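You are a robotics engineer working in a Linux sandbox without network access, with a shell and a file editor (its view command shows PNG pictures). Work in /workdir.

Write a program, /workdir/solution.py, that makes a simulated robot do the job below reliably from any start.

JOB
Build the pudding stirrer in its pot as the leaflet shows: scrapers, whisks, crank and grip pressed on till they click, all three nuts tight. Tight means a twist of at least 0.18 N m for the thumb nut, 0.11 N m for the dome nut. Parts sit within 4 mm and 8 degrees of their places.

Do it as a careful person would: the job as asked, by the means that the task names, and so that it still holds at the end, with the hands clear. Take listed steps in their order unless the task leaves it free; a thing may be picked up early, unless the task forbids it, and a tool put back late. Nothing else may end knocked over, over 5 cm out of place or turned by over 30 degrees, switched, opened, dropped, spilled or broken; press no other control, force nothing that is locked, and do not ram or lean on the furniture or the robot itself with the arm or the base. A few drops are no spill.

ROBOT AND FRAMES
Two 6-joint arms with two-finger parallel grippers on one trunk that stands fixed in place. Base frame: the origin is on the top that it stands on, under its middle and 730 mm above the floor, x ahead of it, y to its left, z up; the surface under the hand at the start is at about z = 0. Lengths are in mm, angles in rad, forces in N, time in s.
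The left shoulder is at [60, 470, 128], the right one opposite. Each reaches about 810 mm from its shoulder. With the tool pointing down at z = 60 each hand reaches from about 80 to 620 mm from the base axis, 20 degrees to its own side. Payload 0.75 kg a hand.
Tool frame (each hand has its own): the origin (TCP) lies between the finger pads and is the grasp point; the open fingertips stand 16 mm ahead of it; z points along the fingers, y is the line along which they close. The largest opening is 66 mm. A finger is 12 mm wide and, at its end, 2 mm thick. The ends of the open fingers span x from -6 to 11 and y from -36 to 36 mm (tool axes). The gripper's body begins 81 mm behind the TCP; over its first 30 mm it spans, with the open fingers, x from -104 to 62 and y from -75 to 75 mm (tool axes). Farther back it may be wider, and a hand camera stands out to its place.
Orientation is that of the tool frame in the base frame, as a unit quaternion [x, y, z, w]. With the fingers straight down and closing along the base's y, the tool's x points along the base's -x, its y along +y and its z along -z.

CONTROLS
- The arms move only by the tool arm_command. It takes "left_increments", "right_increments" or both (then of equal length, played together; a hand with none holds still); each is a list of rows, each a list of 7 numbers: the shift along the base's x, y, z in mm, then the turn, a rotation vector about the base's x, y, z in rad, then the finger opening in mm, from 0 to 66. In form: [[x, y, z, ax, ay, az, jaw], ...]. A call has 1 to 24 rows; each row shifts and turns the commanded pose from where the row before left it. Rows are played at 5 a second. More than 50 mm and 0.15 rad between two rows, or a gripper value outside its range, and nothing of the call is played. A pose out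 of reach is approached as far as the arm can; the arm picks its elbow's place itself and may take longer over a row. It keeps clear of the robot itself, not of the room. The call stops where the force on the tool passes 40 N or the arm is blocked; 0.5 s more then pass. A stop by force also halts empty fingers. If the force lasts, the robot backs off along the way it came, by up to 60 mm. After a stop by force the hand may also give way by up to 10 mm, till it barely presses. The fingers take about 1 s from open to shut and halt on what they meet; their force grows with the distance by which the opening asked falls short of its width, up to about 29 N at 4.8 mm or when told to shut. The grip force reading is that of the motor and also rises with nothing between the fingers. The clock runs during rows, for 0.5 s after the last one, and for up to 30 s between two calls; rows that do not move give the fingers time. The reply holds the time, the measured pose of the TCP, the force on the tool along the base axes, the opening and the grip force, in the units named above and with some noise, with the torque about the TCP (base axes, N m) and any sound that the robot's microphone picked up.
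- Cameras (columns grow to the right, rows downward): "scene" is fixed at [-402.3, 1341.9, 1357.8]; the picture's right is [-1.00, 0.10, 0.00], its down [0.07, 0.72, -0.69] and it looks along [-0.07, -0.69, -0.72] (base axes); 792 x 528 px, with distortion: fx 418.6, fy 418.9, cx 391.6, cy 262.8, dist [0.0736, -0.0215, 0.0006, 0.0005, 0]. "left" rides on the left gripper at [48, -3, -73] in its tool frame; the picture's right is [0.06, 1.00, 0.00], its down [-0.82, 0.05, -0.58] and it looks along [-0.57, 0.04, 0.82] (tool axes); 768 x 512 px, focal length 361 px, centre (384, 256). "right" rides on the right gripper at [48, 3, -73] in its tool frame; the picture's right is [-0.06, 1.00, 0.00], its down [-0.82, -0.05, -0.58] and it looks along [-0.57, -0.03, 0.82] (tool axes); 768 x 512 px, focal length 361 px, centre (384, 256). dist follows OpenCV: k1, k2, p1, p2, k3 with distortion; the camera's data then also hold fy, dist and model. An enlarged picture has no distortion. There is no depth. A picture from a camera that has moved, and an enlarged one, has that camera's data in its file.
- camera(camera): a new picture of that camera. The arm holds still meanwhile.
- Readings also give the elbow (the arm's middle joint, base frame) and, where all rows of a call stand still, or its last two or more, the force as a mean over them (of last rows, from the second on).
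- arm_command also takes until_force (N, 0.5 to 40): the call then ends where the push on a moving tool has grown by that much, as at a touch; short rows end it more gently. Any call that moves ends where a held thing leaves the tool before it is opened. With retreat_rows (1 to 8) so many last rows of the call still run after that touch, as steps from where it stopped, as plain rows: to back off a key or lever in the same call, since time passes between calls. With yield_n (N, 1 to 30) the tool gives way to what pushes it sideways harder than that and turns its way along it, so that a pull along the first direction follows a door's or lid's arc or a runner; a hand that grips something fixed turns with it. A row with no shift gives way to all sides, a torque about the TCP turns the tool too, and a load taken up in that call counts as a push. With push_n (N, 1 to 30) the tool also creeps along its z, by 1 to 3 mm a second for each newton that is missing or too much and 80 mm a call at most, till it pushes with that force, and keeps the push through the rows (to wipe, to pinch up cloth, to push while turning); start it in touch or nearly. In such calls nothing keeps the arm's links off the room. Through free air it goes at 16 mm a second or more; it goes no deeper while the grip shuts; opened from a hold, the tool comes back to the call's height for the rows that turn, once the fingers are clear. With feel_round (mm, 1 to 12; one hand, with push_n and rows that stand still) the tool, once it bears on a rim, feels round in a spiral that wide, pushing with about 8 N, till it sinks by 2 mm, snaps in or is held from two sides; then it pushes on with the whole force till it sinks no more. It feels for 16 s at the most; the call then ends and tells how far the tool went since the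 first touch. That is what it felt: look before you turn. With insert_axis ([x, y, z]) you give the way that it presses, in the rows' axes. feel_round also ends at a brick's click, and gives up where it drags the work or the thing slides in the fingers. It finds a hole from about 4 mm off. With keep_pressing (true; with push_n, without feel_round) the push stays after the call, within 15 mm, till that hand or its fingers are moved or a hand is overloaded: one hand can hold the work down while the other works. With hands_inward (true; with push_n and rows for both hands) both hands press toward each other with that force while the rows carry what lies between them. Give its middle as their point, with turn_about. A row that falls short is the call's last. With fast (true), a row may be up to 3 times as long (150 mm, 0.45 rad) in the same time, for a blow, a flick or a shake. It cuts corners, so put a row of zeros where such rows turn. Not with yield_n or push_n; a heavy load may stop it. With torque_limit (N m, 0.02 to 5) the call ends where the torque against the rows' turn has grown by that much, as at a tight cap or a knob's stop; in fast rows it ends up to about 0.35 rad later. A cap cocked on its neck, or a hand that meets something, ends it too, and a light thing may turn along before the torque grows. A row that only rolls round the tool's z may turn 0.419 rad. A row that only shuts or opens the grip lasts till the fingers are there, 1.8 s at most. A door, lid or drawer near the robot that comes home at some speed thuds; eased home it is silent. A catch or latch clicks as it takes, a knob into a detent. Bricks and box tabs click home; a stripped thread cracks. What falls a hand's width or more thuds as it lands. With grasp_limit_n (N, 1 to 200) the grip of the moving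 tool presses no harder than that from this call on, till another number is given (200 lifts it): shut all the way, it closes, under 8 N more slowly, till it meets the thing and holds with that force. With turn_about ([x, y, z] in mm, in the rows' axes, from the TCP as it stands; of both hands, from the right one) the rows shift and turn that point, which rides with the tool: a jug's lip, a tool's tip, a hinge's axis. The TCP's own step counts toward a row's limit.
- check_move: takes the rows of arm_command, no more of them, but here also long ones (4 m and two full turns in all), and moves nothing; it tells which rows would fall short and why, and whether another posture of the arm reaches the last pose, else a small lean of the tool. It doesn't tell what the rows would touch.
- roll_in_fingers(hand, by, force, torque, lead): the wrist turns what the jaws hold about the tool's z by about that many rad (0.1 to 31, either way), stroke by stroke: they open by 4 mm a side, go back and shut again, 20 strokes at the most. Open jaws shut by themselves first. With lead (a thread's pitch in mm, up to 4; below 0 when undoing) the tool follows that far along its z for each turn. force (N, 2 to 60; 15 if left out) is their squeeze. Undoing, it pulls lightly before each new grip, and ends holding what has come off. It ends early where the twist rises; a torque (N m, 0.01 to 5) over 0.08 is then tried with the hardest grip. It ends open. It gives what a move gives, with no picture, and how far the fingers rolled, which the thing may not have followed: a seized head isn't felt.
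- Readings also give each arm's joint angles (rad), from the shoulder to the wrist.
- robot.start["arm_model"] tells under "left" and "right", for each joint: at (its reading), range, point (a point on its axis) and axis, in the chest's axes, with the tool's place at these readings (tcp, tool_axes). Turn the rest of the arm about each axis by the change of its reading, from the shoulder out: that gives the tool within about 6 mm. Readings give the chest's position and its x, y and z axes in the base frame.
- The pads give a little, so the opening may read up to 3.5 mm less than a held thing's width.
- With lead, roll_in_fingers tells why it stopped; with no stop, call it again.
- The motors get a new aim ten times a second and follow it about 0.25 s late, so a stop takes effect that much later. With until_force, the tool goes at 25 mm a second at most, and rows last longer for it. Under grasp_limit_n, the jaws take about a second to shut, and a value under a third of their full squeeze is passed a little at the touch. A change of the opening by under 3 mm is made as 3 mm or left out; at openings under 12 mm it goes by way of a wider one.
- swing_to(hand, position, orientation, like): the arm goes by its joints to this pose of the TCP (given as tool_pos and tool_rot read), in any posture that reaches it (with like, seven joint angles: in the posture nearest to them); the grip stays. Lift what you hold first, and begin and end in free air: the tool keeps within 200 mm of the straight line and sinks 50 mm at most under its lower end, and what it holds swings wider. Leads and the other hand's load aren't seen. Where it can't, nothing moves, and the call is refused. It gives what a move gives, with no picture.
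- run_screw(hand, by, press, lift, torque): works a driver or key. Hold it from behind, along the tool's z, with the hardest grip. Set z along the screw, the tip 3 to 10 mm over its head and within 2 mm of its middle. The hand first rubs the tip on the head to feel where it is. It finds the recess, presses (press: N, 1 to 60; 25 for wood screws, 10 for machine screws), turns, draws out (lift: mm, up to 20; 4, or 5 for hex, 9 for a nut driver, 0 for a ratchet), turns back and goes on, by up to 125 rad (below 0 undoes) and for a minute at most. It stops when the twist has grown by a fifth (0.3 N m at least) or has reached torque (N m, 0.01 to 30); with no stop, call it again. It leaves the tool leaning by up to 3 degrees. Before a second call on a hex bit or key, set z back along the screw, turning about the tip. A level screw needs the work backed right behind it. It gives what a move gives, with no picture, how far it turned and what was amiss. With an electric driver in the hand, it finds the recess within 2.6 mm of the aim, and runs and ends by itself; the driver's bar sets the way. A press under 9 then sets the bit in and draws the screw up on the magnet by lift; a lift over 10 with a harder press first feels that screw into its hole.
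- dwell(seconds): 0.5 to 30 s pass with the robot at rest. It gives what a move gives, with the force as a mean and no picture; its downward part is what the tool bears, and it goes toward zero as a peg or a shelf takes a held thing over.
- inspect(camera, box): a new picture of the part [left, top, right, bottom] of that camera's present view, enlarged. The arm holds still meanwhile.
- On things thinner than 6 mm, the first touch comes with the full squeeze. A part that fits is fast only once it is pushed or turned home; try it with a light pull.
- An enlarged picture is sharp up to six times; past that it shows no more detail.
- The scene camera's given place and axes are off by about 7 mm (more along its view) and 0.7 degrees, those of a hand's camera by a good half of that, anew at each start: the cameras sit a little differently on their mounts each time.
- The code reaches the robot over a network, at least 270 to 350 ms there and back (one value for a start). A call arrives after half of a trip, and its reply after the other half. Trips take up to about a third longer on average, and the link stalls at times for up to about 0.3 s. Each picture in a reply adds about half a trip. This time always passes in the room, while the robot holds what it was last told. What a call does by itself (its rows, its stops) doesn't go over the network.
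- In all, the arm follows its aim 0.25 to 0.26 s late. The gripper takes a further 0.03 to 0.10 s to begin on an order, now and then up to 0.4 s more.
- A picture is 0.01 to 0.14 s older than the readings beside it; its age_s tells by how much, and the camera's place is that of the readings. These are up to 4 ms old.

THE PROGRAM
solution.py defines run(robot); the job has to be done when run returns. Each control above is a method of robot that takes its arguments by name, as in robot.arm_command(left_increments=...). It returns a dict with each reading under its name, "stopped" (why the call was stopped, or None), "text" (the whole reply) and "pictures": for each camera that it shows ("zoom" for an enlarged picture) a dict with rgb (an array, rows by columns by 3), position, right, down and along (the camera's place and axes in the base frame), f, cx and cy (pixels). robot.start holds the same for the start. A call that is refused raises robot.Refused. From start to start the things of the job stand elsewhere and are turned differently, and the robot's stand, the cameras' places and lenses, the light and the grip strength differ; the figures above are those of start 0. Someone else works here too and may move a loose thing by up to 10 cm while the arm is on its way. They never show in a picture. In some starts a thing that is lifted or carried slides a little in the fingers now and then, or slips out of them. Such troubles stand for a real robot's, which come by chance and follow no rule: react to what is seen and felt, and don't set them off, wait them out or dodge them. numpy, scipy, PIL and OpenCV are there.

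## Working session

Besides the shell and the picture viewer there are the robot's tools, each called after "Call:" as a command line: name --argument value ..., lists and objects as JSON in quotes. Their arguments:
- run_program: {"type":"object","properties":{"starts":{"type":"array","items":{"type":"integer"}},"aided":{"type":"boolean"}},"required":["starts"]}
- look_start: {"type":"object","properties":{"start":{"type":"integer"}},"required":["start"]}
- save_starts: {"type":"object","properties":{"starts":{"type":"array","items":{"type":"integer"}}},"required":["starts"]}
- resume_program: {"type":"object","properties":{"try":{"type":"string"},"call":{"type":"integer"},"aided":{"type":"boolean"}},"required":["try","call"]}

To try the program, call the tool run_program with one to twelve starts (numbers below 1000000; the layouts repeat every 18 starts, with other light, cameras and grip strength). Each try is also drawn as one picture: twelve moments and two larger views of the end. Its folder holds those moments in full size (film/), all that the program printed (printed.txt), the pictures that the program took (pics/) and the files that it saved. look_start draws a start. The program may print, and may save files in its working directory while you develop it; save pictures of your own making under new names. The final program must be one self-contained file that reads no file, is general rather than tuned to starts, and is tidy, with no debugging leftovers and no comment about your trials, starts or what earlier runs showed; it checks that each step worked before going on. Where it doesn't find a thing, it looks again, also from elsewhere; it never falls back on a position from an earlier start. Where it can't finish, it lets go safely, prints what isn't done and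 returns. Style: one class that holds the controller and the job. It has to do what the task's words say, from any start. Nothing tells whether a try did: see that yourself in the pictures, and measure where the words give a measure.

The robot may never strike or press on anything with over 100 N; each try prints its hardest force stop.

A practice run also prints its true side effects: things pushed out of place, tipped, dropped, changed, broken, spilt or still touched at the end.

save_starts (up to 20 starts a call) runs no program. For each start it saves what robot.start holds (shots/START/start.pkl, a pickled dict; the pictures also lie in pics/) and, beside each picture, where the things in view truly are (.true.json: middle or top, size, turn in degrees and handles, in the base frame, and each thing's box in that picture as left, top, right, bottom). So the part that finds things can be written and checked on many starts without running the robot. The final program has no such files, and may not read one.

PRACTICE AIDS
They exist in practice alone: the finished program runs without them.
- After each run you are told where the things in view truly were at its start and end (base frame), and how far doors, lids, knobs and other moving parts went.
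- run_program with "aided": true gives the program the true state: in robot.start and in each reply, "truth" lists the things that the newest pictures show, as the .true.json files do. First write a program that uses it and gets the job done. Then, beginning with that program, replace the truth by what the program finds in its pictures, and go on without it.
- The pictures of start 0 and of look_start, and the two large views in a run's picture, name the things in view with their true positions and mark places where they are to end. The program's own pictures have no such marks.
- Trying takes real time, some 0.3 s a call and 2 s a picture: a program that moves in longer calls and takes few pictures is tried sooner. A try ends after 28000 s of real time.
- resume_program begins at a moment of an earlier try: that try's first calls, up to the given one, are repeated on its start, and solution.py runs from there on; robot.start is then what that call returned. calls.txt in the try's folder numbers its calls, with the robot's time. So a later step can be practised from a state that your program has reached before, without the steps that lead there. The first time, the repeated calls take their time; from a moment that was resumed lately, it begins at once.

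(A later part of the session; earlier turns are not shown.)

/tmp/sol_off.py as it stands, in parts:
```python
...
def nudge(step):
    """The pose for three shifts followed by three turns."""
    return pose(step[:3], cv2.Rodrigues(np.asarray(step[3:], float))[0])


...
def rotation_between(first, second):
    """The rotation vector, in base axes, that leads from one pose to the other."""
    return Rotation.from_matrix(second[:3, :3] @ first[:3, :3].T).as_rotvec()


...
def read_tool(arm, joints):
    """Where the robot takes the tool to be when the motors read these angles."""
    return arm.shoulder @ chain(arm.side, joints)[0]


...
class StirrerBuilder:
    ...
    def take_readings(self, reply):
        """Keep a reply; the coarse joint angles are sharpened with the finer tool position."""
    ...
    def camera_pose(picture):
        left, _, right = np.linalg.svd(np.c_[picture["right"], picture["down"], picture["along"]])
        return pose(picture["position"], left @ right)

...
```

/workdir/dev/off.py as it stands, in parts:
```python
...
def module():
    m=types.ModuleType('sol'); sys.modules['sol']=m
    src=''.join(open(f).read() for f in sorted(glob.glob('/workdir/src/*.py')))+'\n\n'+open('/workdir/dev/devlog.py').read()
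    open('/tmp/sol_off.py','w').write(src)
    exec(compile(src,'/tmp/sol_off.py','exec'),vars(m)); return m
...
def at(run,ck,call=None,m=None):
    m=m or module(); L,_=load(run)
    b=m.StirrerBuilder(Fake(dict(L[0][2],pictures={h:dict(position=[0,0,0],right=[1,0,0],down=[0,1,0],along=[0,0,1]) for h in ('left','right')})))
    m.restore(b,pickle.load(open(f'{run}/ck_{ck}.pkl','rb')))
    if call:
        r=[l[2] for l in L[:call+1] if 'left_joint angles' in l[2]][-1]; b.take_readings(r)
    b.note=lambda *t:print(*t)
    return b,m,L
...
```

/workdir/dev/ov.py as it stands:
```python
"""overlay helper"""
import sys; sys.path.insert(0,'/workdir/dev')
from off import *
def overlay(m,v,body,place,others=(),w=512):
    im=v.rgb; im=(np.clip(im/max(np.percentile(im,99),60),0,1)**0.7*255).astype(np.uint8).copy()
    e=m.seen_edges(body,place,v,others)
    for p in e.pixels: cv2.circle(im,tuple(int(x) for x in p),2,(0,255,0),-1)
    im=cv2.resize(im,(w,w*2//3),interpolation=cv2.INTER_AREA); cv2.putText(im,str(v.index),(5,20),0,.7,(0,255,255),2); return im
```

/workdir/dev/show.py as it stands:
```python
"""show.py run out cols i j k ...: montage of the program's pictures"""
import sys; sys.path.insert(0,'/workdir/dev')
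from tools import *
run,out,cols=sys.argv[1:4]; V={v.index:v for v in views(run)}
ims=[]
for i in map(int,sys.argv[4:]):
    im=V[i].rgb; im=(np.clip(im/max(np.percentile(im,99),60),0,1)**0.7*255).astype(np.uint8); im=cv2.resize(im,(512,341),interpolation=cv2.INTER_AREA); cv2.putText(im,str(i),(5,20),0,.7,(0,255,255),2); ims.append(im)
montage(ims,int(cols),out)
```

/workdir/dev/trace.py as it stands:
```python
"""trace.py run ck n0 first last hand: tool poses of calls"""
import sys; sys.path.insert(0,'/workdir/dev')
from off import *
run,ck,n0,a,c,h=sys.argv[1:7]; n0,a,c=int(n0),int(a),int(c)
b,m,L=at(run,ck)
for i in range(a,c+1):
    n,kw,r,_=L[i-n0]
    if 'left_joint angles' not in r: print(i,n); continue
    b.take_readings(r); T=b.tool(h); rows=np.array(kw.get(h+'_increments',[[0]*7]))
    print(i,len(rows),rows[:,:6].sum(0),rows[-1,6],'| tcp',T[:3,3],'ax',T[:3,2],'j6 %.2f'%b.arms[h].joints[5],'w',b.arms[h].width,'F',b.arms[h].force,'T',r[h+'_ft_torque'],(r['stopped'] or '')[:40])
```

```bash
cd /workdir && cat > /tmp/c.py <<'E'
import sys; sys.path.insert(0,'/workdir/dev')
from ov import *
from scipy.spatial.transform import Rotation as R
from scipy.optimize import least_squares
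m=module(); np.set_printoptions(precision=2,suppress=True,linewidth=200)
for run in ['runs/043_start7','runs/043_start12','runs/043_start127','runs/043_start16']:
    b,_,L=at(run,'s0',m=m)
    for h in m.HANDS:
        a=b.arms[h]; P=[]
        for k,(n,kw,r,_) in enumerate(L):
            if n in('camera',) and kw['camera']==h and 'left_joint angles' in L[k-1][2]:
                q=L[k-1][2]; pic=list(r['pictures'].values())[0]; b.take_readings(q)
                P.append((m.read_tool(a,a.joints),b.camera_pose(pic)))
        def f(x,rot=1,P=P):
            out=[]
            for T,C in P:
                E=m.nudge(np.r_[x[:3],rot*x[3:6]/1000])@T@a.given_mount@m.nudge(np.r_[x[6:9],x[9:]/1000])
                out+=[(C-E)[:3,3]/0.2,m.rotation_between(E,C)*1000]
            return np.concatenate(out)
        for rot,PP in ((1,P),(0,P),(0,P[:13])):
            s=least_squares(lambda x:np.r_[f(x,rot,PP),x/10],np.zeros(12)); res=f(s.x,rot).reshape(-1,6)*(.2,.2,.2,1,1,1)
            M=a.given_mount@m.nudge(np.r_[s.x[6:9],s.x[9:]/1000])
            print(run[5:],h[0],len(PP),'base',s.x[:6],'mount',M[:3,3],R.from_matrix(M[:3,:3]).as_rotvec()*1000,'res',res.std(0))
print(pic.keys(),pic['position'],pic['right'])
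E
python3 /tmp/c.py
```

```text
043_start7 l 132 base [ 1.08 -0.66 -2.   -0.33 -1.7  -0.15] mount [ 47.76  -2.9  -73.21] [-490.63 -461.74 1459.09] res [0.16 0.14 0.22 0.49 0.55 0.57]
043_start7 l 132 base [ 0.47 -0.56 -1.61  0.    0.    0.  ] mount [ 47.75  -2.9  -73.14] [-491.07 -461.68 1459.35] res [0.15 0.14 0.16 0.61 0.67 0.58]
043_start7 l 13 base [ 0.65 -0.61 -1.68 -0.   -0.   -0.  ] mount [ 47.89  -2.91 -73.32] [-491.4  -463.2  1459.24] res [0.18 0.17 0.16 1.16 1.05 0.63]
043_start7 r 132 base [ 2.21 -0.34 -0.51 -0.16 -1.63  0.22] mount [ 47.76   2.85 -73.1 ] [-469.05 -498.71 1575.19] res [0.15 0.13 0.22 0.5  0.54 0.58]
043_start7 r 132 base [ 1.66 -0.22 -0.04 -0.    0.   -0.  ] mount [ 47.77   2.86 -73.11] [-468.87 -499.11 1574.68] res [0.14 0.13 0.15 0.7  0.67 0.59]
043_start7 r 13 base [ 1.71 -0.19 -0.08 -0.    0.    0.  ] mount [ 47.81   2.83 -73.15] [-469.32 -499.74 1573.45] res [0.14 0.13 0.15 1.24 0.93 0.68]
043_start12 l 21 base [-0.41  0.28 -1.65 -0.85 -0.68 -0.46] mount [ 47.8   -2.93 -73.2 ] [-490.2  -462.44 1458.94] res [0.15 0.15 0.19 0.43 0.59 0.46]
043_start12 l 21 base [-0.56  0.47 -1.67 -0.    0.   -0.  ] mount [ 47.78  -2.93 -73.18] [-490.1  -463.1  1458.82] res [0.11 0.12 0.14 0.57 0.84 0.61]
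043_start12 l 13 base [-0.62  0.58 -1.58  0.    0.    0.  ] mount [ 47.78  -2.97 -73.1 ] [-490.37 -463.24 1458.31] res [0.12 0.13 0.14 0.67 0.86 0.72]
043_start12 r 30 base [-1.5  -0.32 -0.55 -1.24 -0.68 -0.5 ] mount [ 47.78   2.91 -73.21] [-468.81 -499.2  1575.23] res [0.19 0.19 0.23 0.6  0.69 0.58]
043_start12 r 30 base [-1.82 -0.05 -0.09 -0.    0.   -0.  ] mount [ 47.8    2.88 -73.19] [-468.37 -499.9  1575.02] res [0.16 0.13 0.16 0.97 1.05 0.6 ]
043_start12 r 13 base [-1.76 -0.06 -0.1   0.   -0.   -0.  ] mount [ 47.84   2.88 -73.23] [-468.21 -499.7  1573.71] res [0.16 0.14 0.16 1.03 1.19 0.78]
043_start127 l 27 base [ 0.42  0.6  -1.49  0.66 -0.53  0.06] mount [ 47.8   -2.88 -73.1 ] [-490.98 -461.63 1459.84] res [0.12 0.13 0.2  0.51 0.78 0.56]
043_start127 l 27 base [ 0.23  0.37 -1.17 -0.    0.   -0.  ] mount [ 47.82  -2.85 -73.11] [-491.44 -461.6  1460.1 ] res [0.11 0.11 0.14 0.62 0.94 0.66]
043_start127 l 13 base [ 0.12  0.47 -1.15  0.    0.   -0.  ] mount [ 47.75  -2.93 -72.98] [-491.68 -461.59 1460.46] res [0.15 0.11 0.14 0.73 1.08 0.76]
043_start127 r 27 base [-0.1   1.39 -0.12  0.77 -0.74  0.05] mount [ 47.77   2.86 -73.06] [-469.74 -498.61 1575.49] res [0.13 0.16 0.17 0.49 0.58 0.48]
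043_start127 r 27 base [-0.31  1.19 -0.1   0.    0.   -0.  ] mount [ 47.77   2.84 -73.1 ] [-470.29 -498.9  1575.43] res [0.11 0.14 0.12 0.62 0.81 0.56]
043_start127 r 13 base [-0.24  1.3  -0.17 -0.    0.    0.  ] mount [ 47.81   2.86 -73.19] [-470.34 -499.23 1575.62] res [0.12 0.15 0.12 0.73 0.87 0.66]
043_start16 l 46 base [-0.06  0.12 -2.12 -0.3  -1.43  0.22] mount [ 47.74  -2.87 -73.35] [-490.89 -461.69 1457.83] res [0.23 0.19 0.19 0.72 0.64 0.91]
043_start16 l 46 base [-0.69  0.3  -1.76  0.   -0.    0.  ] mount [ 47.72  -2.88 -73.23] [-491.41 -462.   1457.62] res [0.19 0.18 0.15 0.94 0.74 0.91]
043_start16 l 13 base [-0.77  0.34 -1.71  0.    0.   -0.  ] mount [ 47.77  -2.82 -73.12] [-491.84 -462.41 1458.04] res [0.19 0.2  0.15 1.2  0.85 0.94]
043_start16 r 36 base [-1.34 -0.62 -0.44 -0.07 -1.42  0.33] mount [ 47.78   2.9  -73.03] [-469.62 -498.25 1573.73] res [0.18 0.15 0.21 0.58 0.73 0.56]
043_start16 r 36 base [-1.74 -0.5  -0.06 -0.    0.    0.  ] mount [ 47.78   2.9  -73.06] [-469.98 -498.7  1573.07] res [0.18 0.16 0.23 0.81 0.86 0.66]
043_start16 r 13 base [-1.75 -0.52 -0.07  0.   -0.   -0.  ] mount [ 47.77   2.92 -73.03] [-470.28 -498.5  1573.01] res [0.18 0.16 0.23 0.79 0.93 0.67]
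dict_keys(['position', 'right', 'down', 'along', 'f', 'cx', 'cy', 'age_s', 'file', 'call', 'tag', 'r', 'hand', 'kind']) [ 154.  -555.1  322.6] [ 0.14 -0.99 -0.01]
```

```bash
cd /workdir && awk '/=== STEP 13/,0' runs/043_start16/out.txt | cut -c1-250 | head -24; echo; awk '/=== STEP 13/,0' runs/043_start17/out.txt | cut -c1-210 | grep -v "fit dome nut .* 0\.[012]. at" | grep -v "close dome nut .* 0\.[012]. at"| head -32; echo;  awk '/=== STEP 14/,/=== STEP 15/' runs/043_start127/out.txt | cut -c1-210 | head -60
```

```text
[984 2225s] === STEP 13 dome nut
[992 2246s]     fit crank [284, 285, 286] 0.84 at [175.41  21.87 105.13] d [ 0.06  0.54 -1.02] r [-0.  -0.1 -0. ] tilt 0.4 yaw -95.1
[1000 2268s]     fit dome nut [287, 288, 289] 0.43 at [ 377.39 -343.64   12.98] d [-0.82  0.05 -0.29] r [ 7.1 -0.7 -1.5] tilt 85.7 yaw -93.0
[1000 2268s]     close dome nut [287, 288, 289] 0.43 at [ 377.56 -343.63   12.56] d [ 0.19 -0.26 -0.14] col 0.97 tilt 84.1 yaw -91.2
[1000 2268s]   choose_grasp dome nut . -> (right,T[ 376.5 -345.4  26.5],45.60) lean 10 
[1002 2275s]     fit dome nut [290] 0.41 at [ 377.53 -344.16   12.23] d [-0.04 -0.64 -0.4 ] r [ 0.1 -0.4  0.6] tilt 84.5 yaw -90.5
[1004 2279s]   settle right T[ 376.5 -345.4  26.5] [ 4.5  0.  11. ] -> 0.34  
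[1005 2280s]   take_hold right dome nut -> None w 27.0 span 25.6 
[1007 2282s]     fit dome nut [291] 0.37 at [ 376.94 -343.92   49.88] d [ 1.21 -0.33  2.99] r [ 0.  -0.1  2.3] tilt 83.9 yaw -93.9
[1007 2282s]     fit dome nut [291] 0.35 at [ 376.44 -343.82   51.88] d [ 1.9  -0.07  1.65] r [ 0.1 -3.4  1.8] tilt 87.2 yaw -93.3
[1007 2282s]     fit dome nut [291] 0.58 at [ 376.67 -342.55   42.22] d [-0.88 -0.74  6.2 ] r [ 0.3 18.8 -2.2] tilt 54.5 yaw -89.2
[1007 2282s]     fit dome nut [291] 0.43 at [ 378.22 -344.96   55.03] d [ 0.25 -0.85  0.42] r [ 0.1 -7.4  1.2] tilt 102.6 yaw -92.8
[1007 2282s]     fit dome nut [291] 0.44 at [ 377.86 -343.46   45.86] d [-0.12 -0.71  2.44] r [ 0.1 -3.1  0.5] tilt 87.1 yaw -92.0
[1007 2282s]     fit dome nut [291] 0.47 at [ 377.66 -342.83   42.83] d [-0.94 -0.83  2.4 ] r [ 0.1  6.6 -1.6] tilt 66.5 yaw -89.9
[1007 2282s]     fit dome nut [291] 0.46 at [ 378.25 -344.2    48.65] d [-0.16 -0.73  0.8 ] r [ 0.  -1.4  2.4] tilt 96.5 yaw -94.0
[1007 2282s]     fit dome nut [291] 0.46 at [ 378.19 -343.04   44.04] d [-0.63 -0.58 -1.02] r [-0.1 -1.5  0.2] tilt 85.6 yaw -91.7
[1007 2282s]     fit dome nut [291] 0.44 at [ 378.91 -342.25   41.31] d [-1.88 -0.67  1.26] r [-0.1 -7.5 -2.9] tilt 80.6 yaw -88.6
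[1007 2282s]     fit dome nut [291] 0.40 at [ 379.53 -342.84   43.67] d [-1.74 -0.93 -0.34] r [-0.   5.  -2.9] tilt 90.9 yaw -88.6
[1007 2282s]   plan_hand_over right . -> (T[360.  0. 190.],T[-0. -2.2 18.3],44)  
[1009 2287s]     fit dome nut [292] 0.62 at [352.74  15.41 164.25] d [-0.66 -0.27  1.39] r [-0.3 -3.6 -3.3] tilt 14.4 yaw -147.3
[1012 2291s]     fit dome nut [293, 294] 0.46 at [353.48  15.33 164.82] d [ 0.12 -0.09 -0.06] r [-0.1 -2.3 -0.8] tilt 16.7 yaw -146.7
[1012 2291s]     fit dome nut [293, 294] 0.45 at [353.52  15.29 164.92] d [ 0.18 -0.08 -0.12] r [-0.1 -2.6 -0.8] tilt 17.0 yaw -146.6
[1012 2291s]     fit dome nut [293, 294] 0.47 at [353.23  15.72 164.57] d [-1.67 -0.1   0.33] r [ -0.2 -10.6  -0.7] tilt 13.7 yaw -147.0
[1012 2291s]     fit dome nut [293, 294] 0.45 at [353.91  14.38 165.93] d [ 2.33 -0.11 -0.82] r [ 0.1  4.2 -0.3] tilt 21.4 yaw -146.6

[1014 2339s] === STEP 13 dome nut
[1022 2361s]     fit crank [285, 286, 287] 0.80 at [169.25  37.09 101.98] d [ 0.26  0.17 -0.91] r [ 0.  -0.  -0.1] tilt 0.6 yaw -85.7
[1030 2382s]     fit dome nut [288, 289, 290] 0.82 at [ 342.32 -328.92   11.15] d [-0.02 -0.42  0.17] r [0.7 5.8 1.8] tilt 0.3 yaw 0.8
[1030 2382s]     close dome nut [288, 289, 290] 0.81 at [ 342.32 -328.99   11.14] d [-0.02 -0.05 -0.01] col 0.94 tilt 0.2 yaw 173.6
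[1030 2382s]   choose_grasp dome nut . -> (right,T[ 342.4 -329.  30.6],45.60) lean 0 
[1032 2388s]     fit dome nut [291] 0.81 at [ 342.39 -328.98   11.07] d [ 0.04 -0.   -0.07] r [ 0.  -0.2  0.1] tilt 0.2 yaw 173.7
[1035 2394s]   settle right T[ 342.4 -329.  30.6] [ 4.5  0.  11. ] -> 0.23  
[1036 2396s]   take_hold right dome nut -> None w 24.5 span 25.6 
[1038 2398s]     fit dome nut [292] 0.75 at [ 342.69 -329.04   36.46] d [-0.62 -0.77  0.05] r [ 0.2 -0.2 -0.1] tilt 0.7 yaw 173.9
[1038 2398s]   fetch dome nut . -> (right,T[ 0.  0. 13.3]) lean 0 
[1040 2404s]     fit crank [293] 0.85 at [169.13  36.94 102.37] d [-0.02 -0.19  0.32] r [0.1 0.2 0. ] tilt 0.4 yaw -85.7
[1041 2404s]     fit dome nut [294] 0.73 at [169.16  39.17 145.17] d [-0.11 -0.07  0.21] r [0.  0.1 0.1] tilt 1.0 yaw -130.3
[1044 2410s]   settle right T[167.9 36.8 150. ] [-0.33 -0.88 18.69] -> 0.20  
[1045 2410s]     fit dome nut [295] 0.70 at [167.19  37.01 130.26] d [ 0.02  0.01 -0.03] r [-0.1 -0.  -0.1] tilt 0.7 yaw -130.7
[1045 2410s]     fit dome nut [295] 0.70 at [167.21  37.02 130.23] d [ 0. -0. -0.] r [-0. -0.  0.] tilt 0.7 yaw -130.8
[1047 2414s]   lower right T[169.1 37.1 115.3] -> 10.50 [ 0.7  -2.26 10.5 ] ['stopped in row 3 (right hand): the force on the tool changed by as much as '] 
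[1048 2432s]   feel_home right T[169.1 37.1 115.3] 8 -> 8.07 [ 1.19 -0.04  8.07] ['the right tool went since the first touch: [0.0, 0.2, -0.6]'] 
[1172 2742s]     fit dome nut [347] 0.80 at [  7.37 306.88  -1.98] d [ 0.15 -1.03  0.02] r [ 0.4 -1.1  8.7] tilt 0.7 yaw -172.7
[1172 2742s]     close dome nut [347] 0.82 at [  8.78 306.45  -0.15] d [ 1.24 -0.19  1.83] col 1.00 tilt 1.6 yaw -160.1
[1172 2742s]   search dome nut -> None  24s
[1179 2760s]     fit crank [348, 349, 350] 0.80 at [168.33  37.45 101.88] d [-1.13  0.35 -0.1 ] r [ 0.   0.  -0.4] tilt 0.6 yaw -86.1
[1179 2760s]   sits_right dome nut T[168.2 37.4 115.2] 12.00 -> False [ -96.78 -297.79 -114.23] 
[1179 2760s] TROUBLE the dome nut does not sit right ['put_on']
[1181 2769s]   draw_back -> None  
[1188 2787s]     fit crank [351, 352, 353] 0.81 at [168.47  37.62 101.88] d [0.15 0.18 0.01] r [-0. -0.  0.] tilt 0.6 yaw -86.1
[1190 2793s]     fit dome nut [354] 0.83 at [  8.5  306.5   -0.63] d [-0.24  0.06 -0.48] r [  0.7  -0.3 -32.2] tilt 1.5 yaw 167.6
[1190 2793s]     close dome nut [354] 0.82 at [  8.75 306.52  -0.27] d [ 0.25 -0.01  0.36] col 1.00 tilt 1.5 yaw -46.0
[1190 2793s]   choose_grasp dome nut . -> (left,T[ 8.9 304.5 18.9],45.60) lean 10 
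[1192 2800s]     fit dome nut [355] 0.87 at [  7.86 306.66  -1.66] d [-0.85  0.08 -1.38] r [ 0.3  0.3 -0. ] tilt 1.1 yaw -46.0
[1194 2804s]   settle left T[ 8.9 304.5 18.9] [ 4.5  0.  11. ] -> 0.47  
[1195 2806s]   take_hold left dome nut -> None w 24.5 span 25.6 
[1197 2808s]     fit dome nut [356] 0.74 at [  8.04 306.39  23.46] d [0.74 0.18 1.46] r [ 0.   1.3 -0.2] tilt 0.9 yaw -45.8

[1203 2735s] === STEP 14 grip
[1209 2748s]     fit group [325, 326, 327] 0.73 at [170.18  49.53 103.01] d [-4.26  1.04 -0.27] r [ -0.3   0.1 -11.6] tilt 0.5 yaw -100.6
[1217 2770s]     fit grip [328, 329, 330] 0.60 at [ 624.23 -260.11   12.69] d [-1.91 -0.85  3.58] r [ 2.7  8.1 -0.3] tilt 85.9 yaw 156.0
[1217 2770s]     close grip [328, 329, 330] 0.59 at [ 624.21 -260.11   12.7 ] d [-0.01 -0.    0.01] col 0.83 tilt 85.9 yaw 154.6
[1217 2770s]   choose_grasp grip . -> (right,T[ 625.8 -250.1  27. ],42.00) lean 19 
[1219 2774s]     fit grip [331] 0.53 at [ 624.24 -260.06   12.6 ] d [ 0.01  0.07 -0.21] r [-0.3  0.1  0.1] tilt 86.2 yaw 154.8
[1221 2778s]   settle right T[ 625.8 -250.1  27. ] [ 4.5  0.  11. ] -> 0.81  
[1222 2780s]   take_hold right grip -> None w 20.1 span 22.0 
[1224 2782s]     fit grip [332] 0.50 at [ 618.26 -264.31   30.73] d [1.14 1.41 0.46] r [ 0.   0.2 -0.3] tilt 86.6 yaw 154.7
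[1224 2782s]   plan_hand_over right . -> (T[360.  0. 190.],T[ 0.  4.5 44. ],45)  
[1226 2788s]     fit grip [333] 0.53 at [359.33   8.09 176.01] d [ 0.05 -0.07 -0.13] r [ 0.  -0.4  0.3] tilt 31.7 yaw -152.8
[1229 2792s]     fit grip [334, 335] 0.68 at [359.2    7.83 176.85] d [-0.12 -0.18 -0.06] r [-0.  -0.2 -0.2] tilt 31.5 yaw -152.6
[1233 2801s]   settle left T[351.1 25.2 216.7] [ 4.5  0.  11. ] -> 0.69  
[1234 2802s]   take_hold left grip -> None w 25.0 span 26.9 
[1238 2806s]     fit grip [336, 337] 0.67 at [358.33   7.61 176.82] d [-2.37  0.75 -1.06] r [-0.3 -0.3 -0.7] tilt 31.3 yaw -152.1
[1239 2813s]   fetch grip . -> (left,T[59.  0.  7.8]) lean 0 
[1241 2815s]     fit group [338] 0.84 at [170.48  49.62 102.94] d [ 0.19  0.07 -0.14] r [ 0.1 -0.1 -0.2] tilt 0.3 yaw -100.8
[1242 2815s]     fit grip [339] 0.44 at [159.51  -7.75 169.08] d [0.57 0.36 0.82] r [-1.4  1.4  0.5] tilt 1.5 yaw -168.8
[1242 2815s]     fit grip [339] 0.44 at [159.43  -7.83 168.99] d [0.5  0.33 0.9 ] r [-1.3  1.4  0.4] tilt 1.3 yaw -168.8
[1242 2815s]     fit grip [339] 0.41 at [159.06  -6.48 169.01] d [-0.85  0.19  0.45] r [-1.2 -7.6  1. ] tilt 2.9 yaw -169.2
[1242 2815s]     fit grip [339] 0.55 at [161.63 -19.46 174.1 ] d [-0.96  0.3  -1.53] r [ -0.6 -10.7  -1.4] tilt 23.5 yaw -166.8
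[1242 2815s]     fit grip [339] 0.38 at [159.45  -8.66 167.12] d [-0.36 -0.06 -2.19] r [-1.9  1.6  0.6] tilt 2.0 yaw -169.0
[1242 2815s]     fit grip [339] 0.39 at [159.3   -7.64 167.32] d [-1.68 -0.03 -2.85] r [-1.9 -8.4  1.2] tilt 2.6 yaw -169.3
[1242 2815s]     fit grip [339] 0.37 at [159.69 -17.   170.37] d [-0.1  -0.56 -3.57] r [ 0.3 -5.1  0.8] tilt 17.9 yaw -169.1
[1242 2815s]     fit grip [339] 0.29 at [159.7   -9.81 160.8 ] d [-2.3  -0.03 -0.82] r [-1.9  3.9  1. ] tilt 3.3 yaw -169.3
[1242 2815s]     fit grip [339] 0.29 at [158.81  -8.99 160.23] d [-3.75 -0.35 -0.67] r [-0.9 -5.9  0.8] tilt 4.4 yaw -169.1
[1242 2815s]     fit grip [339] 0.24 at [160.09 -15.55 161.72] d [-1.42 -0.24 -0.6 ] r [-0.5  2.5 -0.8] tilt 10.3 yaw -167.5
[1242 2815s] TROUBLE the left hand cannot reach [160. -13. 192.] ['put_on', 'clip_on', 'hover', 'move', 'straight_path', 'posture']
[1243 2820s]   draw_back -> None  
[1249 2835s]     fit group [340, 341, 342] 0.59 at [170.24  49.51 103.06] d [-0.02  0.    0.06] r [-0.   0.  -0.2] tilt 0.5 yaw -100.8
[1249 2835s]   fetch grip . -> (left,T[59.  0.  7.8]) lean 22 
[1251 2840s]     fit group [343] 0.00 at [170.24  49.51 103.06] d [0. 0. 0.] r [0. 0. 0.] tilt 0.5 yaw -100.8
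[1258 2855s]     fit group [344, 345, 346] 0.63 at [170.3   49.51 102.85] d [ 0.17 -0.04 -0.25] r [0.1 0.2 0.1] tilt 0.5 yaw -100.7
[1261 2865s]     fit grip [347] 0.50 at [165.06  -6.14 151.22] d [-4.31  0.23 -2.61] r [ 0.2 -7.3  0.8] tilt 7.0 yaw -79.0
[1268 2879s]   settle left T[162.1 -8.4 179. ] [-16.47   1.59  33.91] -> 0.28  
[1269 2879s]     fit grip [348] 0.49 at [160.67  -8.03 140.71] d [ 0.09 -0.02 -0.36] r [-0.  -0.5 -0.2] tilt 0.3 yaw -77.8
[1269 2879s]     fit grip [348] 0.47 at [160.4   -8.12 140.38] d [ 0.01  0.   -0.03] r [ 0. -0.  0.] tilt 0.6 yaw -78.0
[1273 2887s]   lower left T[159.2 -8.4 111.4] -> 4.49 [-10.76   0.53   4.49] ['stopped in row 3 (left hand): the force on the tool changed by as much as w'] 
[1273 2887s] TROUBLE the grip has missed its peg ['put_on', 'clip_on']
[1277 2897s]   lower left T[310. 50.  0.] 6.00 -> 2.98 [-1.99 -0.24  2.98] ['stopped in row 2 (left hand): the force on the tool changed by as much as w'] 
[1279 2901s]   set_down left left -> None  
[1280 2906s]   draw_back -> None  
[1287 2924s]     fit group [349, 350, 351] 0.74 at [170.26  49.44 102.96] d [-0.04 -0.04  0.16] r [-0.1 -0.2  0.1] tilt 0.5 yaw -100.5
[1293 2937s]     fit grip [352, 353, 354] 0.25 at [307.74  44.6   -5.17] d [ 1.4   0.24 -8.9 ] r [-14.3   4.4   0.1] tilt 15.1 yaw -88.0
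[1293 2937s]     close grip [352, 353, 354] 0.77 at [290.25  52.69  11.73] d [  2.41  -5.12 -11.61] col 0.63 tilt 86.0 yaw 68.4
[1299 2950s]     fit grip [355, 356, 357] 0.72 at [290.01  52.37  11.8 ] d [-0.24 -0.33  0.06] r [ 1.3 -0.5  0.1] tilt 86.0 yaw 68.5
[1299 2950s]     close grip [355, 356, 357] 0.73 at [290.01  52.37  11.81] d [0.   0.01 0.01] col 0.63 tilt 86.0 yaw 68.4
[1299 2950s]   choose_grasp grip . -> (left,T[301.7 47.5 23.7],42.00) lean 4 
[1302 2961s]     fit grip [358] 0.78 at [290.16  52.67  12.1 ] d [0.16 0.3  0.14] r [0.2 0.4 0. ] tilt 86.4 yaw 68.4
[1304 2965s]   settle left T[301.7 47.5 23.7] [ 4.5  0.  11. ] -> 1.07  
[1305 2966s]   take_hold left grip -> None w 20.6 span 22.0 
[1307 2970s]     fit grip [359] 0.75 at [291.26  50.94  91.24] d [-0.13  0.69 -0.16] r [-0.   0.1  0.2] tilt 86.5 yaw 68.5
[1307 2970s]   plan_hand_over left . -> (T[360.  0. 190.],T[ 0.  4.5 44. ],45)  
[1310 2978s]     fit grip [360] 0.63 at [360.01  -3.64 172.92] d [ 0.18  0.04 -0.02] r [-0.   0.1 -0.1] tilt 20.9 yaw -29.9
[1313 2982s]     fit grip [361, 362] 0.73 at [360.13  -3.52 172.68] d [-0.04 -0.17 -0.  ] r [ 0.  -0.2  0. ] tilt 20.7 yaw -29.9
[1319 2995s]   settle right T[355.7 -14. 215.4] [ 4.5  0.  11. ] -> 0.77  
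[1320 2996s]   take_hold right grip -> None w 25.0 span 26.9 
[1324 3000s]     fit grip [363, 364] 0.73 at [360.23  -3.11 170.86] d [1.62 1.38 0.82] r [-0.3  0.   0.3] tilt 20.7 yaw -30.2
[1325 3006s]   fetch grip . -> (right,T[59.  0.  7.8]) lean 0 
[1327 3008s]     fit group [365] 0.58 at [170.49  49.39 101.93] d [ 0.4   0.14 -0.7 ] r [-0.6  0.5 -0. ] tilt 1.3 yaw -100.5
```

```bash
cd /workdir && awk '/=== STEP 13/,0' runs/043_start16/out.txt | cut -c1-170 | sed -n 30,52p; python3 dev/show.py runs/043_start16 pics/m1.png 4 287 288 290 291 292 293 294 295 296; python3 dev/show.py runs/043_start127 pics/m2.png 4 336 337 338 339 343 347 348;  python3 dev/show.py runs/043_start17 pics/m3.png 3 294 295 296 297 298 ; python3 dev/trace.py runs/043_start17 s13 0 1044 1052 right | cut -c1-220
```

```text
[1012 2291s]     fit dome nut [293, 294] 0.36 at [352.75  16.4  156.14] d [-3.33  0.43 -1.87] r [ 0.1 -0.7  2. ] tilt 26.1 yaw -147.8
[1015 2297s]   settle left T[348.6 20.8 181.7] [ 4.5  0.  11. ] -> 0.69  
[1016 2303s]   take_hold left dome nut -> None w 27.5 span 25.6 
[1020 2312s]     fit dome nut [295, 296] 0.17 at [346.75   1.27 178.95] d [-1.49  1.96  0.55] r [-0.6  1.6  1.1] tilt 17.7 yaw -145.2
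[1020 2312s]     fit dome nut [295, 296] 0.17 at [347.58   0.03 180.77] d [-2.42  2.07 -0.47] r [-0.1 -5.8  0.1] tilt 25.0 yaw -144.5
[1020 2312s]     fit dome nut [295, 296] 0.14 at [345.91   1.33 177.95] d [-1.05  1.17  0.45] r [-0.8 -3.6  2.6] tilt 11.6 yaw -146.3
[1020 2312s]     fit dome nut [295, 296] 0.18 at [347.72  -0.16 182.03] d [-3.1   2.08 -0.63] r [-0.2  0.5  0.4] tilt 30.1 yaw -144.7
[1020 2312s]     fit dome nut [295, 296] 0.13 at [346.47  -0.67 177.84] d [-2.47  0.8  -2.72] r [ 0.2  3.3 -0.8] tilt 15.8 yaw -143.9
[1020 2312s]     fit dome nut [295, 296] 0.14 at [344.16   2.56 174.28] d [ 1.35  0.54 -1.91] r [-0.3  3.8  1.3] tilt 4.3 yaw -145.5
[1020 2312s]     fit dome nut [295, 296] 0.12 at [347.33  -1.03 177.73] d [-0.55  1.24 -1.65] r [ 0.  -4.1 -0. ] tilt 34.7 yaw -144.5
[1020 2312s]     fit dome nut [295, 296] 0.13 at [349.76  -2.56 171.65] d [-0.14  2.2  -0.93] r [-0.  -9.4  0. ] tilt 28.6 yaw -144.5
[1020 2312s]     fit dome nut [295, 296] 0.14 at [349.34  -0.35 170.34] d [-0.75  3.26 -1.01] r [ 0.3  0.3 -1.3] tilt 7.4 yaw -143.5
[1020 2312s]     fit dome nut [295, 296] 0.14 at [348.61  -1.24 173.32] d [ 0.73  2.23 -2.37] r [ 0.9 -3.2  0.6] tilt 33.8 yaw -145.5
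[1020 2312s] TROUBLE the dome nut does not sit in the fingers as it should ['put_on', 'fetch', 'hand_over', 'measure_held']
[1021 2315s] TROUBLE stopped in row 5 (right hand): the force on the tool passed its limit at 40 N (the readings are from after the stop) (hand on the other arm); the com
[1022 2317s] TROUBLE stopped in row 6 (right hand): the force on the tool passed its limit at 40 N (the readings are from after the stop) (hand on the other arm); the com
[1024 2325s] TROUBLE the dome nut has slipped out of the fingers ['park', 'travel', 'play', 'order']
[1027 2330s]   draw_back -> None  
[1034 2348s]     fit crank [297, 298, 299] 0.84 at [175.48  21.69 105.09] d [ 0.08 -0.17 -0.01] r [-0.  0.  0.] tilt 0.4 yaw -95.1
[1043 2372s]     fit dome nut [300, 301, 302] 0.13 at [269.56 402.21  15.54] d [-0.1   3.02  3.49] r [-7.7  2.   6.8] tilt 12.2 yaw -100.1
[1043 2372s]     close dome nut [300, 301, 302] 0.15 at [285.49 398.27  23.82] d [13.95  7.92  1.16] col 0.00 tilt 94.7 yaw -178.7
[1055 2399s]     fit dome nut [306, 307, 308] 0.20 at [190.34 310.36  19.28] d [ 0.95 -0.51  0.07] r [-5.8 24.8 -0.1] tilt 111.4 yaw 87.1
[1055 2399s]     close dome nut [306, 307, 308] 0.27 at [207.04 307.35   9.23] d [-0.74 -2.66 -2.23] col 0.18 tilt 65.8 yaw -89.2
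1044 6 [-1.2   1.1  -3.66 -0.01 -0.    0.01] 0.0 | tcp [168.08  36.79 149.69] ax [ 0.01  0.01 -1.  ] j6 0.02 w 24.5 F [ 0.8 -1.1  1.5] T [-0.1, 0.1, 0.01] 
1045 inspect
1046 5 [  0.21  -0.34 -17.72  -0.    -0.    -0.  ] 0.0 | tcp [169.    35.46 142.71] ax [ 0.01  0.   -1.  ] j6 0.02 w 24.5 F [ -1.8 -12.6  -6.6] T [0.33, 0.01, 0.04] stopped in row 4 (right hand): the force
1047 3 [ -2.48   0.99 -18.79  -0.01   0.     0.01] 0.0 | tcp [168.71  34.71 144.45] ax [ 0.01 -0.   -1.  ] j6 0.02 w 24.5 F [ -1.2 -11.9  -3.6] T [0.26, -0.02, 0.0] stopped in row 3 (right hand): the force
1048 6 [0. 0. 0. 0. 0. 0.] 0.0 | tcp [169.    36.63 142.  ] ax [ 0.02  0.01 -1.  ] j6 0.06 w 24.1 F [ 4.   5.9 16.9] T [-0.25, 0.15, 0.02] 
1049 1 [0. 0. 0. 0. 0. 0.] 34.1 | tcp [169.21  36.55 142.03] ax [ 0.02  0.01 -1.  ] j6 0.06 w 34.2 F [0.4 2.  1.3] T [0.0, 0.06, 0.02] 
1050 5 [-0.99  0.42 40.48 -0.01  0.01  0.  ] 34.1 | tcp [156.05  37.11 166.4 ] ax [ 0.02  0.01 -1.  ] j6 0.08 w 34.2 F [ -1.5 -11.6  -4.2] T [0.21, -0.12, -0.05] 
1051 16 [ 114.31 -441.83  107.78    0.      0.02   -1.05] 34.1 | tcp [ 268.22 -397.84  283.38] ax [ 0.02  0.01 -1.  ] j6 0.08 w 34.2 F [4.9 2.2 3.6] T [0.06, -0.21, -0.02] 
1052 1 [0 0 0 0 0 0] 0 | tcp [ 267.41 -398.48  282.45] ax [ 0.02  0.01 -1.  ] j6 0.08 w 34.2 F [3.5 1.8 3. ] T [0.05, -0.14, -0.03] 
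```

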